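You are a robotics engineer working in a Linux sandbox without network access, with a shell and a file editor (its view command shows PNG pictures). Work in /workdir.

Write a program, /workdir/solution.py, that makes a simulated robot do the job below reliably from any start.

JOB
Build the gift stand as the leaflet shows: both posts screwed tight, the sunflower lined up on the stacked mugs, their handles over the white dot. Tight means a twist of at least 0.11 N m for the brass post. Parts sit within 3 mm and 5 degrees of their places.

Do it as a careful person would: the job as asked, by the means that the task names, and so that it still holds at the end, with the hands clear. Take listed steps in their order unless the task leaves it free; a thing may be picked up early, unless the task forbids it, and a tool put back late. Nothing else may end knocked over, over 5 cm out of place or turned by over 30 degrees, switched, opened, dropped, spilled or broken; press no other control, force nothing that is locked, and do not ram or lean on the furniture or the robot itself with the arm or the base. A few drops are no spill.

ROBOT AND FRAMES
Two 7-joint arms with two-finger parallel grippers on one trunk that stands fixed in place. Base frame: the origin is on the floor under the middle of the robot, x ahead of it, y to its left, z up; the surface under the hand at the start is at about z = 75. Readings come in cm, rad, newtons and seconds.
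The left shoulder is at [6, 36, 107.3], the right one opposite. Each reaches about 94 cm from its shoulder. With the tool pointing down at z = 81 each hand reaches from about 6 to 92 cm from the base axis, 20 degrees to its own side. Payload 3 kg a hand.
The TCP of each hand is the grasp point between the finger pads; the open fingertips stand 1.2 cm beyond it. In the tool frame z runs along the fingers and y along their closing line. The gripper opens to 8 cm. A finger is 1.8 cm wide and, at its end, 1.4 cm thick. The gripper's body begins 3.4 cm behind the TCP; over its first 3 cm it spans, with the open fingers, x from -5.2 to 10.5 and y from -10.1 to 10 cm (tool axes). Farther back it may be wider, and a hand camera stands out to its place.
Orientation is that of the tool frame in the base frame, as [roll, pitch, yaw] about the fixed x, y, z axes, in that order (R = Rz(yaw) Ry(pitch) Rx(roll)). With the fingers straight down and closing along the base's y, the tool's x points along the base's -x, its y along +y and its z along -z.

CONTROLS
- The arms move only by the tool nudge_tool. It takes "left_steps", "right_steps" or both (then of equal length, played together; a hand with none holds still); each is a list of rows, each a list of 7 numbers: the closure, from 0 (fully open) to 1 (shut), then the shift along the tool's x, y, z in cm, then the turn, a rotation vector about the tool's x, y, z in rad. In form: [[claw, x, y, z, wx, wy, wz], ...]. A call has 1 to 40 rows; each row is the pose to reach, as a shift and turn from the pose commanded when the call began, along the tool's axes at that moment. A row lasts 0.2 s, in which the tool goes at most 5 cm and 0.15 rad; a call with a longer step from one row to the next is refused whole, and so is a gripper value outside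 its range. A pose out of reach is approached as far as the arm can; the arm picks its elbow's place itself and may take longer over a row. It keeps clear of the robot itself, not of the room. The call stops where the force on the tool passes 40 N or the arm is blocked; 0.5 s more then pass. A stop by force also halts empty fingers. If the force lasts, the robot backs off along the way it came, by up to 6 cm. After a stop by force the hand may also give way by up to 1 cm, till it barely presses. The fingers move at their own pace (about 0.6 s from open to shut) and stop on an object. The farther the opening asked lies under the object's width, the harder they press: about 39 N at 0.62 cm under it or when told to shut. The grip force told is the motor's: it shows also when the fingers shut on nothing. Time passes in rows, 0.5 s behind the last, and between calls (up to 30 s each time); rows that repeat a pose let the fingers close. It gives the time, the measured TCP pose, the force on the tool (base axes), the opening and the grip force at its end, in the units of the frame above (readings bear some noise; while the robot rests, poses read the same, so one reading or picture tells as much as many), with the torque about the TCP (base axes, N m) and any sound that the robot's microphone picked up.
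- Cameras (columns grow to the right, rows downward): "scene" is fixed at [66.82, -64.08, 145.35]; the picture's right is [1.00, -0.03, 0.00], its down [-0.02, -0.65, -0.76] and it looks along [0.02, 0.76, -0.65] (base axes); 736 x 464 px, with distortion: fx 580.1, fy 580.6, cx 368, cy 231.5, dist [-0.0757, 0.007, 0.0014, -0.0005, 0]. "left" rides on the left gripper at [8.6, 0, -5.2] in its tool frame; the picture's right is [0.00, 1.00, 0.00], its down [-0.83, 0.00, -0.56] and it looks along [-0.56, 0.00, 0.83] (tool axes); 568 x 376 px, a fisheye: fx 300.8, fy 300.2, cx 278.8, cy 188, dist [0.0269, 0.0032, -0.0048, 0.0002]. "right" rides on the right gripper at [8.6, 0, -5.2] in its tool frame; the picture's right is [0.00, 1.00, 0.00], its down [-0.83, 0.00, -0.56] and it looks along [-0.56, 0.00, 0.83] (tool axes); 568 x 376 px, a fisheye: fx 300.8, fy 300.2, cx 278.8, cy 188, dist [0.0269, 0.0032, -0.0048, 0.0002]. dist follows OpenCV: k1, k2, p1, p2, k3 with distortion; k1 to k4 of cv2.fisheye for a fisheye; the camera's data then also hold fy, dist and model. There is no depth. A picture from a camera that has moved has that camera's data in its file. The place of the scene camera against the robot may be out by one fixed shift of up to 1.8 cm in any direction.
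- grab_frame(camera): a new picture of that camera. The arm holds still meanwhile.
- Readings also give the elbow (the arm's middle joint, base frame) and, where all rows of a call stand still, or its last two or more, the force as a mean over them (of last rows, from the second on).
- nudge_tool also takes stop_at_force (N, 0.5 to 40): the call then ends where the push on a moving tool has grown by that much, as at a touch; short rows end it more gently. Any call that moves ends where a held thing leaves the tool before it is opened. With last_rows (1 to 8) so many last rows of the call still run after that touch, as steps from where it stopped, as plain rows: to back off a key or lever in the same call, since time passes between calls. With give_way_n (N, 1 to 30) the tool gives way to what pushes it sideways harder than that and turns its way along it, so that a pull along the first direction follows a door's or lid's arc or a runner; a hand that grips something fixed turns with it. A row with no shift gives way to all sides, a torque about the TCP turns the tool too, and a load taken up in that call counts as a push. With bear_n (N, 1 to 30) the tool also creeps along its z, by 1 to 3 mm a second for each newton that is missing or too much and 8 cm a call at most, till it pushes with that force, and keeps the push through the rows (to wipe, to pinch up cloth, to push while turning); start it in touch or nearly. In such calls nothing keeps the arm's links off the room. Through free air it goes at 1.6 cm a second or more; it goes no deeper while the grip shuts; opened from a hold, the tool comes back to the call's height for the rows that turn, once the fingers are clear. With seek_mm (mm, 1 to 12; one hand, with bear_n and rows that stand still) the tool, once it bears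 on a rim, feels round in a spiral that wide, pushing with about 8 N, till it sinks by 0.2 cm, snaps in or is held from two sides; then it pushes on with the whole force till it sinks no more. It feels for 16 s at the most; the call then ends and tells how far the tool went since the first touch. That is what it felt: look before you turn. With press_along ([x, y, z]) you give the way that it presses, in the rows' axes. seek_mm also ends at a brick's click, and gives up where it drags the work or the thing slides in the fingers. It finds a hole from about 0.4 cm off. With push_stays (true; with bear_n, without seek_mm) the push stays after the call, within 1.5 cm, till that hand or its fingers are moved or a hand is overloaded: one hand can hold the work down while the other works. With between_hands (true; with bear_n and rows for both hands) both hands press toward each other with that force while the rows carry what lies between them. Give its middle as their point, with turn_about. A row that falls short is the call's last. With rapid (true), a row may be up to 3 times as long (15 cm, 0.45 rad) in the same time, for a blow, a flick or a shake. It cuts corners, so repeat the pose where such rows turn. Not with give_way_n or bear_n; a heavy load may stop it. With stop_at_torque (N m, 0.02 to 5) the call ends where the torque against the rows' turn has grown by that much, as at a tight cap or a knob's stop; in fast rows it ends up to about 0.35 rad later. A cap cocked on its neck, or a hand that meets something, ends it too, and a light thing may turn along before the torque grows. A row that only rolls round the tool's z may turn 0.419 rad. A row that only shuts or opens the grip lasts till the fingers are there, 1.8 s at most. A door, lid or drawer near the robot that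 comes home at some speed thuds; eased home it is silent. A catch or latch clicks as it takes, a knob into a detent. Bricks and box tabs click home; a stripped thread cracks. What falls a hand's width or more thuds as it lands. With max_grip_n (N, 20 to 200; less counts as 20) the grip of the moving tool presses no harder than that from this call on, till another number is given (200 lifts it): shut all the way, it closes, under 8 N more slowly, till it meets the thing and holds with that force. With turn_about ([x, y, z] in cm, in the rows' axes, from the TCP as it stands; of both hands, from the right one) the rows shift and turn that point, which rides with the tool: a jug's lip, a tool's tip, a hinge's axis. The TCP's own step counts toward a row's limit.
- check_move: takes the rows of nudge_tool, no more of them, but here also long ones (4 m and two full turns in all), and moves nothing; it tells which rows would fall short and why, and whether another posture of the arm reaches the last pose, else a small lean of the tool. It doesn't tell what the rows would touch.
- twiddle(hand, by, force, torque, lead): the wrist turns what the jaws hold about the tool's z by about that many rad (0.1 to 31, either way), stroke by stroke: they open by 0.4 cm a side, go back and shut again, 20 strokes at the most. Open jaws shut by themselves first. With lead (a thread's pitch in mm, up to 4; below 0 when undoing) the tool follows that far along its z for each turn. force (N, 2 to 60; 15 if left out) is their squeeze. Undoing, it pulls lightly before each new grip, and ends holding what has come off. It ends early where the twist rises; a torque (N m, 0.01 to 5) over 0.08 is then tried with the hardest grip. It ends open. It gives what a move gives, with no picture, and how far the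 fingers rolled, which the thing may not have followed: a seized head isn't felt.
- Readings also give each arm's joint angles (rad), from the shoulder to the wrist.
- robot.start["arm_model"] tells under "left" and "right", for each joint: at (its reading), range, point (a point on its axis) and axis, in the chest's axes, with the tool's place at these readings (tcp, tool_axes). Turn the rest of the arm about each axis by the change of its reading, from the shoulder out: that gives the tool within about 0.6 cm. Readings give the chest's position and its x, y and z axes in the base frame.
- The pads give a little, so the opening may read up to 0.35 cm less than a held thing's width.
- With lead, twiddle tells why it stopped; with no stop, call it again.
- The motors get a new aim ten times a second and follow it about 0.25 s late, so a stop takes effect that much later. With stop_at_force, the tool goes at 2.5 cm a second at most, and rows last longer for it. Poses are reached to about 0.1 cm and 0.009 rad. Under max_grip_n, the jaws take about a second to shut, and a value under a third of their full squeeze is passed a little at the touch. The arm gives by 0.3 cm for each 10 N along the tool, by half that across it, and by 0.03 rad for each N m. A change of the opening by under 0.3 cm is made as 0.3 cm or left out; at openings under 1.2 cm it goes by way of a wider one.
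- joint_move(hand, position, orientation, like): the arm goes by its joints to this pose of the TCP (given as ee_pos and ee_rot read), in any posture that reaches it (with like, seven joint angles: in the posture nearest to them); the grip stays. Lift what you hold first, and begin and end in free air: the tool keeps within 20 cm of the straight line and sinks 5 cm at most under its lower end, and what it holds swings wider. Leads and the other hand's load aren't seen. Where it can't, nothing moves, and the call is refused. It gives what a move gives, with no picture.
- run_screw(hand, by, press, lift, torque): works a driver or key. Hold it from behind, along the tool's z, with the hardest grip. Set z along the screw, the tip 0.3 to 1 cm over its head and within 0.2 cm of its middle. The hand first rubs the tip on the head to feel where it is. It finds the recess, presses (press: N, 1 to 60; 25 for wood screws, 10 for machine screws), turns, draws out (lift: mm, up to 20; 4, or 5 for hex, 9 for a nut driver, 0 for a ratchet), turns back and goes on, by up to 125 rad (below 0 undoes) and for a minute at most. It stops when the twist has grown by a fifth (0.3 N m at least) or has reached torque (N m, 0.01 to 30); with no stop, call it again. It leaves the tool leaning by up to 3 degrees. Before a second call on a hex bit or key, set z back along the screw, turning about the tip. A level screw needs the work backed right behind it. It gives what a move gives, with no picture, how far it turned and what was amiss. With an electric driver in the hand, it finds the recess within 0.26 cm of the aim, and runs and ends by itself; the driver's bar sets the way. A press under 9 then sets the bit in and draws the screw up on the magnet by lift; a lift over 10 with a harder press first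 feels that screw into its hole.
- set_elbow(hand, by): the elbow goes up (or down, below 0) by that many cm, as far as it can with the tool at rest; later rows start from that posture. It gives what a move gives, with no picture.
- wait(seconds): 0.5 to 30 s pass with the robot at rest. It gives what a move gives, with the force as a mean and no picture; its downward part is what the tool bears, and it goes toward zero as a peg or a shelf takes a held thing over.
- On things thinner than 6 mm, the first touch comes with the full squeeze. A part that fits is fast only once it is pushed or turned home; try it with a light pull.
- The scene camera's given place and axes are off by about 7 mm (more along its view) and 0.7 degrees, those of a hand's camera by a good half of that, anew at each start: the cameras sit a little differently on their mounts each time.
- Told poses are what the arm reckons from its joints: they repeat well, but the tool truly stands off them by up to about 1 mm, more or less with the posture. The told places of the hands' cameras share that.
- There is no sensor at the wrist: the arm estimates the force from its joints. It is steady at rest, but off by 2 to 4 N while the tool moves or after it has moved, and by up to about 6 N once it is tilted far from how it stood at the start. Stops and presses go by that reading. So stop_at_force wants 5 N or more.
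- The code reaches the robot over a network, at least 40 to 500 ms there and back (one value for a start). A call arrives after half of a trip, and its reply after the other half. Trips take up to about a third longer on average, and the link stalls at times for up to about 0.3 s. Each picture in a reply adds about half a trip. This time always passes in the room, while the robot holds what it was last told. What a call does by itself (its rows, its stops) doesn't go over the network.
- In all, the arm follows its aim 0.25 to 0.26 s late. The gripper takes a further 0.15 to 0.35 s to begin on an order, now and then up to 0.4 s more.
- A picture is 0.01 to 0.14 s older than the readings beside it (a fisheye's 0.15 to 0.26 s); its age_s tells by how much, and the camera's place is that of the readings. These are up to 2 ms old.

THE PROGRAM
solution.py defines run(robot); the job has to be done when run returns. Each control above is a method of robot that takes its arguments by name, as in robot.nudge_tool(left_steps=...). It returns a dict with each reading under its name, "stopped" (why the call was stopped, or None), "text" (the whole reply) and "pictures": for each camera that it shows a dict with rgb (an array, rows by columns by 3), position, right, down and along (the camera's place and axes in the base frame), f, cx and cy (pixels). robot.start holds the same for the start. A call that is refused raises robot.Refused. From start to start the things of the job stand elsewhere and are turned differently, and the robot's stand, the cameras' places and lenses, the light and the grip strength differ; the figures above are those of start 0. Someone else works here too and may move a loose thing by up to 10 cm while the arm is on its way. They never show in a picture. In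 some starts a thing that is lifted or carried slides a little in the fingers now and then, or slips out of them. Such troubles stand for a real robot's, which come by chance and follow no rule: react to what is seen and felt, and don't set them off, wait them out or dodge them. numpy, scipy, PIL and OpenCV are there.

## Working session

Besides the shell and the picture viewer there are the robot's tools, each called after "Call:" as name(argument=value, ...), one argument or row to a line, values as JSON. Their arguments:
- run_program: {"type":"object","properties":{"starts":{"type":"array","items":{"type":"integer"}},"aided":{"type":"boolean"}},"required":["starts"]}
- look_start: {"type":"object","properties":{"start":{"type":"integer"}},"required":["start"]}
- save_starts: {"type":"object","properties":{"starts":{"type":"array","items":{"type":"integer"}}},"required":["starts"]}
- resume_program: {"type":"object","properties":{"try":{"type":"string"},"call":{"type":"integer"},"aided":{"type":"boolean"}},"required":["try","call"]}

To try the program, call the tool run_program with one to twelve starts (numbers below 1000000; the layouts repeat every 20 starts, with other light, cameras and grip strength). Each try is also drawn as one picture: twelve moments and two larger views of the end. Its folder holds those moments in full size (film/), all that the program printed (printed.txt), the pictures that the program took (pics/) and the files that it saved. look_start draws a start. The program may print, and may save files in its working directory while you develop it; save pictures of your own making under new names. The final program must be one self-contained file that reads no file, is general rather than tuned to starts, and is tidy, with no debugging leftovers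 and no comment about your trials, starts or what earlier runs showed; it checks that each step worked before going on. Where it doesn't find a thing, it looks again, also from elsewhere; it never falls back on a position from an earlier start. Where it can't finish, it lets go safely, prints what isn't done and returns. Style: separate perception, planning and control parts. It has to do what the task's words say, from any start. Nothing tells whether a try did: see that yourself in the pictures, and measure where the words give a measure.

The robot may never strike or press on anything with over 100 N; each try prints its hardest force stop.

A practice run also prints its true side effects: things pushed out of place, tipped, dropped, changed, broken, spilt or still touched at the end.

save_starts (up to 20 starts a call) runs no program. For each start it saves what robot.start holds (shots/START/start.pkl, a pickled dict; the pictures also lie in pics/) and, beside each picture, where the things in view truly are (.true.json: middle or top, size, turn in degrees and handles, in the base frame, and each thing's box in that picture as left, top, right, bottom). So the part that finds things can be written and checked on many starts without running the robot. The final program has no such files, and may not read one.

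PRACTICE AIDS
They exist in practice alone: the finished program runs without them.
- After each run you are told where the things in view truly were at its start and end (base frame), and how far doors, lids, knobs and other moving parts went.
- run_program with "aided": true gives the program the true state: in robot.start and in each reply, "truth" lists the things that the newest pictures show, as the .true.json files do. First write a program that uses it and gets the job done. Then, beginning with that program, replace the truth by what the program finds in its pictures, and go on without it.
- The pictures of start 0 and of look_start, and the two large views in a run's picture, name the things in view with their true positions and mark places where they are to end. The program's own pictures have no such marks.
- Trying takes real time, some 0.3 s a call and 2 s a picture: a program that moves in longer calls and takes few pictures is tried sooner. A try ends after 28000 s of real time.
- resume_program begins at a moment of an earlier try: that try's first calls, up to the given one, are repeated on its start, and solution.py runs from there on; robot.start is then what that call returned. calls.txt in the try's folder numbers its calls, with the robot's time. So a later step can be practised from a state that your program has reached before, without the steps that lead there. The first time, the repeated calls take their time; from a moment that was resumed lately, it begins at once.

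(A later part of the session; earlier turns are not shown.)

View /workdir/v/a.png

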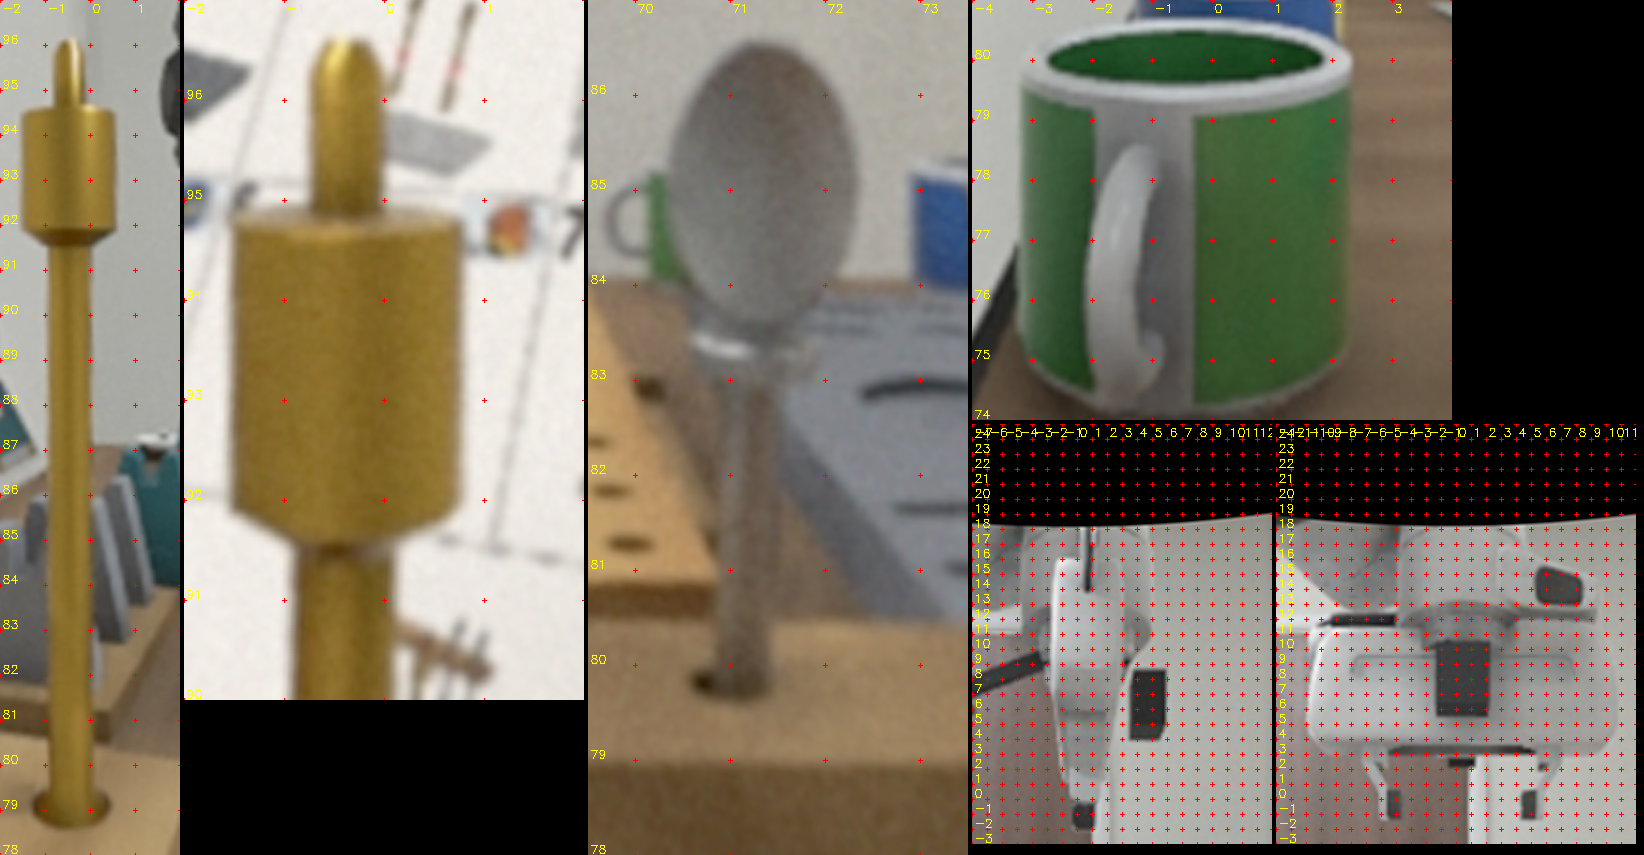

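Call:
run_program(
  starts=[0,1,2,3],
)

```text
start 0: the program ran to its end; ended at 59 s after 56 calls; force stops 0; side effects: none; picture: runs/007_start0/film.png
truly, at the start (base frame, cm): green stacking mug middle [78.1, 27.3, 77.5], turned 169.0 degrees; teal stacking mug middle [65.2, 9.7, 77.5], turned -80.0 degrees; blue stacking mug middle [89.7, 26.5, 77.5], turned 25.0 degrees; orange stacking mug middle [67.3, 23.1, 77.5], turned -113.0 degrees; bamboo bar middle [71.5, 3.5, 76.8], turned -90.0 degrees; sunflower coaster middle [63.2, 0.9, 78.9], turned 90.0 degrees; mocha spoon middle [64.9, -17.0, 80.6], turned -90.0 degrees; sunflower coaster middle [63.2, -2.4, 78.9], turned 90.0 degrees; mocha spoon middle [68.2, -17.0, 80.6], turned -90.0 degrees; sunflower coaster middle [63.2, -5.7, 78.9], turned 90.0 degrees; mocha spoon middle [71.5, -17.0, 80.6], turned -90.0 degrees; sunflower coaster middle [63.2, -8.9, 78.9], turned -90.0 degrees; mocha spoon middle [74.8, -17.0, 80.6], turned -90.0 degrees; brass post middle [81.8, -17.0, 85.7], turned -90.0 degrees; brass post middle [88.6, -17.0, 85.7], turned -90.0 degrees; cream tape roll middle [64.2, -30.7, 75.9], turned -90.0 degrees
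truly, at the end (base frame, cm): green stacking mug middle [78.1, 27.3, 77.5], turned 169.0 degrees; teal stacking mug middle [65.2, 9.7, 77.5], turned -80.0 degrees; blue stacking mug middle [89.7, 26.5, 77.5], turned 25.0 degrees; orange stacking mug middle [67.3, 23.1, 77.5], turned -113.0 degrees; bamboo bar middle [71.5, 3.5, 76.8], turned -90.0 degrees; sunflower coaster middle [63.2, 0.9, 78.9], turned 90.0 degrees; mocha spoon middle [64.9, -17.0, 80.6], turned -90.0 degrees; sunflower coaster middle [63.2, -2.4, 78.9], turned 90.0 degrees; mocha spoon middle [68.2, -17.0, 80.6], turned -90.0 degrees; sunflower coaster middle [63.2, -5.7, 78.9], turned 90.0 degrees; mocha spoon middle [71.5, -17.0, 80.6], turned -90.0 degrees; sunflower coaster middle [63.2, -8.9, 78.9], turned -90.0 degrees; mocha spoon middle [74.8, -17.0, 80.6], turned -90.0 degrees; brass post middle [81.8, -17.0, 85.7], turned -90.0 degrees; brass post middle [88.6, -17.0, 85.7], turned -90.0 degrees; slate stand base middle [81.9, 3.5, 76.6], turned -90.0 degrees
-0.2, 0.2]
right_mean force: [-2.02, -0.2, 0.09]
right_wrist_torque: [0.0, -0.26, 0.04]
right_grip_width: 8.0
right_grasp_force: 0.0
right_joint angles: [0.098, -0.166, 0.079, 2.246, 0.016, 1.059, 0.168]
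right_elbow: [8.81, -35.11, 139.8]
chest position: [-0.0, 0.0, 107.3]
chest axes: [[1.0, 0.0, 0.0], [0.0, 1.0, 0.0], [0.0, 0.0, 1.0]]
40 92 every row is in reach
40 93 every row is in reach
40 94 every row is in reach
40 95 left hand would fall short: row 1 (row 1: the arm is stretched; short by 1.1 cm and 0.0 rad; no clear posture reaches the last pose from here)
45 92 every row is in reach
45 93 every row is in reach
45 94 every row is in reach
45 95 left hand would fall short: row 1 (row 1: the arm is stretched; short by 0.8 cm and 0.0 rad; no clear posture reaches the last pose from here)
50 92 every row is in reach
50 93 every row is in reach
50 94 every row is in reach
50 95 left hand would fall short: row 1 (row 1: the arm is stretched; short by 0.7 cm and 0.0 rad; no clear posture reaches the last pose from here)
55 92 every row is in reach
55 93 every row is in reach
55 94 every row is in reach
55 95 left hand would fall short: row 1 (row 1: the arm is stretched; short by 0.8 cm and 0.0 rad; no clear posture reaches the last pose from here)
bar 85 50 left hand would fall short: row 1 (row 1: joint 2, 7 at its end (1 is at the shoulder); short by 3.3 cm and 0.489 rad; another posture of the arm reaches the last pose)
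bar 85 70 left hand would fall short: row 1 (row 1: joint 2, 7 at its end (1 is at the shoulder); short by 3.8 cm and 0.576 rad; another posture of the arm reaches the last pose)
bar 86 50 left hand would fall short: row 1 (row 1: joint 2, 7 at its end (1 is at the shoulder); short by 3.6 cm and 0.489 rad; another posture of the arm reaches the last pose)
bar 86 70 left hand would fall short: row 1 (row 1: joint 2, 7 at its end (1 is at the shoulder); short by 4.1 cm and 0.593 rad; another posture of the arm reaches the last pose)
bar 87 50 left hand would fall short: row 1 (row 1: joint 2, 7 at its end (1 is at the shoulder); short by 4.0 cm and 0.489 rad; no clear posture reaches the last pose from here; it does with the tool turned by [0.0, -0.332, 0.401] rad about the base axes)
bar 87 70 left hand would fall short: row 1 (row 1: joint 2, 7 at its end (1 is at the shoulder); short by 4.5 cm and 0.593 rad; no clear posture reaches the last pose from here; it does with the tool turned by [0.0, -0.175, 0.489] rad about the base axes)

start 1: the program ran to its end; ended at 56 s after 56 calls; force stops 0; side effects: none; picture: runs/007_start1/film.png
truly, at the start (base frame, cm): green stacking mug middle [78.0, 28.1, 77.5], turned -113.0 degrees; teal stacking mug middle [61.9, 15.1, 77.5], turned 140.0 degrees; blue stacking mug middle [89.4, 30.3, 77.5], turned 110.0 degrees; orange stacking mug middle [67.1, 27.1, 77.5], turned 91.0 degrees; bamboo bar middle [75.2, -7.4, 75.6], turned 179.0 degrees; sunflower coaster middle [63.2, 5.9, 78.9], turned 90.0 degrees; mocha spoon middle [64.9, -12.0, 80.6], turned -90.0 degrees; sunflower coaster middle [63.2, 2.6, 78.9], turned 90.0 degrees; mocha spoon middle [68.2, -12.0, 80.6], turned -90.0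 degrees; sunflower coaster middle [63.2, -0.7, 78.9], turned 90.0 degrees; mocha spoon middle [71.5, -12.0, 80.6], turned -90.0 degrees; sunflower coaster middle [63.2, -4.0, 78.9], turned 90.0 degrees; mocha spoon middle [74.8, -12.0, 80.6], turned -90.0 degrees; brass post middle [81.8, -12.0, 85.7], turned -90.0 degrees; brass post middle [88.6, -12.0, 85.7], turned -90.0 degrees; cream tape roll middle [64.2, -25.7, 75.9], turned -90.0 degrees
truly, at the end (base frame, cm): green stacking mug middle [78.0, 28.1, 77.5], turned -113.0 degrees; teal stacking mug middle [61.9, 15.1, 77.5], turned 140.0 degrees; blue stacking mug middle [89.4, 30.3, 77.5], turned 110.0 degrees; orange stacking mug middle [67.1, 27.1, 77.5], turned 91.0 degrees; bamboo bar middle [75.2, -7.4, 75.6], turned 179.0 degrees; sunflower coaster middle [63.2, 5.9, 78.9], turned 90.0 degrees; mocha spoon middle [64.9, -12.0, 80.6], turned -90.0 degrees; sunflower coaster middle [63.2, 2.6, 78.9], turned 90.0 degrees; mocha spoon middle [68.2, -12.0, 80.6], turned -90.0 degrees; sunflower coaster middle [63.2, -0.7, 78.9], turned 90.0 degrees; mocha spoon middle [71.5, -12.0, 80.6], turned -90.0 degrees; sunflower coaster middle [63.2, -4.0, 78.9], turned 90.0 degrees; mocha spoon middle [74.8, -12.0, 80.6], turned -90.0 degrees; brass post middle [81.8, -12.0, 85.7], turned -90.0 degrees; brass post middle [88.6, -12.0, 85.7], turned -90.0 degrees; slate stand base middle [81.9, 8.5, 76.6], turned -90.0 degrees
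7]
right_mean force: [0.13, -0.73, -1.66]
right_wrist_torque: [-0.12, 0.02, -0.06]
right_grip_width: 8.01
right_grasp_force: 0.0
right_joint angles: [0.169, 0.063, 0.087, 1.993, -0.007, 1.086, 0.258]
right_elbow: [15.91, -33.6, 138.29]
chest position: [0.01, -0.01, 107.29]
chest axes: [[1.0, 0.0, 0.0], [0.0, 1.0, 0.0], [0.0, 0.0, 1.0]]
40 92 every row is in reach
40 93 every row is in reach
40 94 every row is in reach
40 95 left hand would fall short: row 1 (row 1: the arm is stretched; short by 1.1 cm and 0.0 rad; no clear posture reaches the last pose from here)
45 92 every row is in reach
45 93 every row is in reach
45 94 every row is in reach
45 95 left hand would fall short: row 1 (row 1: the arm is stretched; short by 0.7 cm and 0.0 rad; no clear posture reaches the last pose from here)
50 92 every row is in reach
50 93 every row is in reach
50 94 every row is in reach
50 95 left hand would fall short: row 1 (row 1: the arm is stretched; short by 0.6 cm and 0.0 rad; no clear posture reaches the last pose from here)
55 92 every row is in reach
55 93 every row is in reach
55 94 every row is in reach
55 95 left hand would fall short: row 1 (row 1: the arm is stretched; short by 0.8 cm and 0.0 rad; no clear posture reaches the last pose from here)
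bar 85 50 left hand would fall short: row 1 (row 1: joint 2, 7 at its end (1 is at the shoulder); short by 3.3 cm and 0.471 rad; another posture of the arm reaches the last pose)
bar 85 70 left hand would fall short: row 1 (row 1: joint 2, 7 at its end (1 is at the shoulder); short by 3.8 cm and 0.576 rad; another posture of the arm reaches the last pose)
bar 86 50 left hand would fall short: row 1 (row 1: joint 2, 7 at its end (1 is at the shoulder); short by 3.6 cm and 0.489 rad; another posture of the arm reaches the last pose)
bar 86 70 left hand would fall short: row 1 (row 1: joint 2, 7 at its end (1 is at the shoulder); short by 4.1 cm and 0.593 rad; another posture of the arm reaches the last pose)
bar 87 50 left hand would fall short: row 1 (row 1: joint 2, 7 at its end (1 is at the shoulder); short by 3.9 cm and 0.489 rad; no clear posture reaches the last pose from here; it does with the tool turned by [0.0, -0.332, 0.401] rad about the base axes)
bar 87 70 left hand would fall short: row 1 (row 1: joint 2, 7 at its end (1 is at the shoulder); short by 4.4 cm and 0.593 rad; no clear posture reaches the last pose from here; it does with the tool turned by [0.0, -0.175, 0.489] rad about the base axes)

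start 2: the program ran to its end; ended at 60 s after 56 calls; force stops 0; side effects: none; picture: runs/007_start2/film.png
truly, at the start (base frame, cm): green stacking mug middle [75.4, 25.5, 77.5], turned -100.0 degrees; teal stacking mug middle [65.2, 9.0, 77.5], turned -95.0 degrees; blue stacking mug middle [90.5, 22.8, 77.5], turned 82.0 degrees; orange stacking mug middle [62.8, 21.1, 77.5], turned -32.0 degrees; bamboo bar middle [71.5, 3.5, 76.8], turned -90.0 degrees; sunflower coaster middle [63.2, 0.9, 78.9], turned 90.0 degrees; mocha spoon middle [64.9, -17.0, 80.6], turned -90.0 degrees; sunflower coaster middle [63.2, -2.4, 78.9], turned 90.0 degrees; mocha spoon middle [68.2, -17.0, 80.6], turned -90.0 degrees; sunflower coaster middle [63.2, -5.7, 78.9], turned 90.0 degrees; mocha spoon middle [71.5, -17.0, 80.6], turned -90.0 degrees; sunflower coaster middle [63.2, -8.9, 78.9], turned -90.0 degrees; mocha spoon middle [74.8, -17.0, 80.6], turned -90.0 degrees; brass post middle [81.8, -17.0, 85.7], turned -90.0 degrees; brass post middle [88.6, -17.0, 85.7], turned -90.0 degrees; tape spool middle [61.7, -55.0, 77.1], turned -90.0 degrees
truly, at the end (base frame, cm): green stacking mug middle [75.4, 25.5, 77.5], turned -100.0 degrees; teal stacking mug middle [65.2, 9.0, 77.5], turned -95.0 degrees; blue stacking mug middle [90.5, 22.8, 77.5], turned 82.0 degrees; orange stacking mug middle [62.8, 21.1, 77.5], turned -32.0 degrees; bamboo bar middle [71.5, 3.5, 76.8], turned -90.0 degrees; sunflower coaster middle [63.2, 0.9, 78.9], turned 90.0 degrees; mocha spoon middle [64.9, -17.0, 80.6], turned -90.0 degrees; sunflower coaster middle [63.2, -2.4, 78.9], turned 90.0 degrees; mocha spoon middle [68.2, -17.0, 80.6], turned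 -90.0 degrees; sunflower coaster middle [63.2, -5.7, 78.9], turned 90.0 degrees; mocha spoon middle [71.5, -17.0, 80.6], turned -90.0 degrees; sunflower coaster middle [63.2, -8.9, 78.9], turned -90.0 degrees; mocha spoon middle [74.8, -17.0, 80.6], turned -90.0 degrees; brass post middle [81.8, -17.0, 85.7], turned -90.0 degrees; brass post middle [88.6, -17.0, 85.7], turned -90.0 degrees; slate stand base middle [81.9, 3.5, 76.6], turned -90.0 degrees
0.1]
right_mean force: [0.16, -0.12, -0.09]
right_wrist_torque: [0.09, 0.1, 0.06]
right_grip_width: 8.0
right_grasp_force: 0.0
right_joint angles: [-0.702, -0.279, -0.021, 2.585, -0.01, 0.836, -0.716]
right_elbow: [5.29, -35.6, 139.88]
chest position: [0.01, -0.01, 107.31]
chest axes: [[1.0, 0.0, 0.0], [0.0, 1.0, 0.0], [0.0, 0.0, 1.0]]
40 92 every row is in reach
40 93 every row is in reach
40 94 every row is in reach
40 95 left hand would fall short: row 1 (row 1: the arm is stretched; short by 1.0 cm and 0.0 rad; no clear posture reaches the last pose from here)
45 92 every row is in reach
45 93 every row is in reach
45 94 every row is in reach
45 95 left hand would fall short: row 1 (row 1: the arm is stretched; short by 0.8 cm and 0.0 rad; no clear posture reaches the last pose from here)
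50 92 every row is in reach
50 93 every row is in reach
50 94 every row is in reach
50 95 left hand would fall short: row 1 (row 1: the arm is stretched; short by 0.7 cm and 0.0 rad; no clear posture reaches the last pose from here)
55 92 every row is in reach
55 93 every row is in reach
55 94 every row is in reach
55 95 left hand would fall short: row 1 (row 1: the arm is stretched; short by 0.8 cm and 0.0 rad; no clear posture reaches the last pose from here)
bar 85 50 left hand would fall short: row 1 (row 1: joint 2, 7 at its end (1 is at the shoulder); short by 3.3 cm and 0.471 rad; another posture of the arm reaches the last pose)
bar 85 70 left hand would fall short: row 1 (row 1: joint 2, 7 at its end (1 is at the shoulder); short by 3.8 cm and 0.576 rad; another posture of the arm reaches the last pose)
bar 86 50 left hand would fall short: row 1 (row 1: joint 2, 7 at its end (1 is at the shoulder); short by 3.6 cm and 0.489 rad; another posture of the arm reaches the last pose)
bar 86 70 left hand would fall short: row 1 (row 1: joint 2, 7 at its end (1 is at the shoulder); short by 4.1 cm and 0.593 rad; another posture of the arm reaches the last pose)
bar 87 50 left hand would fall short: row 1 (row 1: joint 2, 7 at its end (1 is at the shoulder); short by 3.9 cm and 0.489 rad; no clear posture reaches the last pose from here; it does with the tool turned by [0.0, -0.332, 0.401] rad about the base axes)
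bar 87 70 left hand would fall short: row 1 (row 1: joint 2, 7 at its end (1 is at the shoulder); short by 4.4 cm and 0.576 rad; no clear posture reaches the last pose from here; it does with the tool turned by [0.0, -0.175, 0.489] rad about the base axes)

start 3: the program ran to its end; ended at 59 s after 56 calls; force stops 0; side effects: none; picture: runs/007_start3/film.png
truly, at the start (base frame, cm): green stacking mug middle [75.9, 22.4, 77.5], turned 163.0 degrees; teal stacking mug middle [61.6, 16.0, 77.5], turned -158.0 degrees; blue stacking mug middle [94.0, 27.4, 77.5], turned -17.0 degrees; orange stacking mug middle [63.9, 24.9, 77.5], turned 178.0 degrees; bamboo bar middle [71.5, 3.5, 76.8], turned -90.0 degrees; sunflower coaster middle [63.2, 0.9, 78.9], turned 90.0 degrees; mocha spoon middle [64.9, -17.0, 80.6], turned -90.0 degrees; sunflower coaster middle [63.2, -2.4, 78.9], turned 90.0 degrees; mocha spoon middle [68.2, -17.0, 80.6], turned -90.0 degrees; sunflower coaster middle [63.2, -5.6, 78.9], turned -90.0 degrees; mocha spoon middle [71.5, -17.0, 80.6], turned -90.0 degrees; sunflower coaster middle [63.2, -8.9, 78.9], turned -90.0 degrees; mocha spoon middle [74.8, -17.0, 80.6], turned -90.0 degrees; brass post middle [81.8, -17.0, 85.7], turned -90.0 degrees; brass post middle [88.6, -17.0, 85.7], turned -90.0 degrees; cream tape roll middle [64.2, -30.7, 75.9], turned -90.0 degrees
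truly, at the end (base frame, cm): green stacking mug middle [75.9, 22.4, 77.5], turned 163.0 degrees; teal stacking mug middle [61.6, 16.0, 77.5], turned -158.0 degrees; blue stacking mug middle [94.0, 27.4, 77.5], turned -17.0 degrees; orange stacking mug middle [63.9, 24.9, 77.5], turned 178.0 degrees; bamboo bar middle [71.5, 3.5, 76.8], turned -90.0 degrees; sunflower coaster middle [63.2, 0.9, 78.9], turned 90.0 degrees; mocha spoon middle [64.9, -17.0, 80.6], turned -90.0 degrees; sunflower coaster middle [63.2, -2.4, 78.9], turned 90.0 degrees; mocha spoon middle [68.2, -17.0, 80.6], turned -90.0 degrees; sunflower coaster middle [63.2, -5.6, 78.9], turned -90.0 degrees; mocha spoon middle [71.5, -17.0, 80.6], turned -90.0 degrees; sunflower coaster middle [63.2, -8.9, 78.9], turned -90.0 degrees; mocha spoon middle [74.8, -17.0, 80.6], turned -90.0 degrees; brass post middle [81.8, -17.0, 85.7], turned -90.0 degrees; brass post middle [88.6, -17.0, 85.7], turned -90.0 degrees; slate stand base middle [81.9, 3.5, 76.6], turned -90.0 degrees
 0.7]
right_mean force: [1.44, 0.18, 0.68]
right_wrist_torque: [0.01, 0.19, -0.08]
right_grip_width: 8.01
right_grasp_force: 0.0
right_joint angles: [0.185, 0.202, 0.079, 1.932, -0.017, 1.009, 0.271]
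right_elbow: [19.99, -32.72, 136.6]
chest position: [-0.01, 0.01, 107.31]
chest axes: [[1.0, 0.0, 0.0], [0.0, 1.0, 0.0], [0.0, 0.0, 1.0]]
40 92 every row is in reach
40 93 every row is in reach
40 94 every row is in reach
40 95 left hand would fall short: row 1 (row 1: the arm is stretched; short by 1.0 cm and 0.0 rad; no clear posture reaches the last pose from here)
45 92 every row is in reach
45 93 every row is in reach
45 94 every row is in reach
45 95 left hand would fall short: row 1 (row 1: the arm is stretched; short by 0.8 cm and 0.0 rad; no clear posture reaches the last pose from here)
50 92 every row is in reach
50 93 every row is in reach
50 94 every row is in reach
50 95 left hand would fall short: row 1 (row 1: the arm is stretched; short by 0.7 cm and 0.0 rad; no clear posture reaches the last pose from here)
55 92 every row is in reach
55 93 every row is in reach
55 94 every row is in reach
55 95 left hand would fall short: row 1 (row 1: the arm is stretched; short by 0.8 cm and 0.0 rad; no clear posture reaches the last pose from here)
bar 85 50 left hand would fall short: row 1 (row 1: joint 2, 7 at its end (1 is at the shoulder); short by 3.3 cm and 0.471 rad; another posture of the arm reaches the last pose)
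bar 85 70 left hand would fall short: row 1 (row 1: joint 2, 7 at its end (1 is at the shoulder); short by 3.8 cm and 0.576 rad; another posture of the arm reaches the last pose)
bar 86 50 left hand would fall short: row 1 (row 1: joint 2, 7 at its end (1 is at the shoulder); short by 3.6 cm and 0.489 rad; another posture of the arm reaches the last pose)
bar 86 70 left hand would fall short: row 1 (row 1: joint 2, 7 at its end (1 is at the shoulder); short by 4.1 cm and 0.593 rad; another posture of the arm reaches the last pose)
bar 87 50 left hand would fall short: row 1 (row 1: joint 2, 7 at its end (1 is at the shoulder); short by 3.9 cm and 0.489 rad; no clear posture reaches the last pose from here; it does with the tool turned by [0.0, -0.332, 0.401] rad about the base axes)
bar 87 70 left hand would fall short: row 1 (row 1: joint 2, 7 at its end (1 is at the shoulder); short by 4.4 cm and 0.593 rad; no clear posture reaches the last pose from here; it does with the tool turned by [0.0, -0.175, 0.489] rad about the base axes)
```

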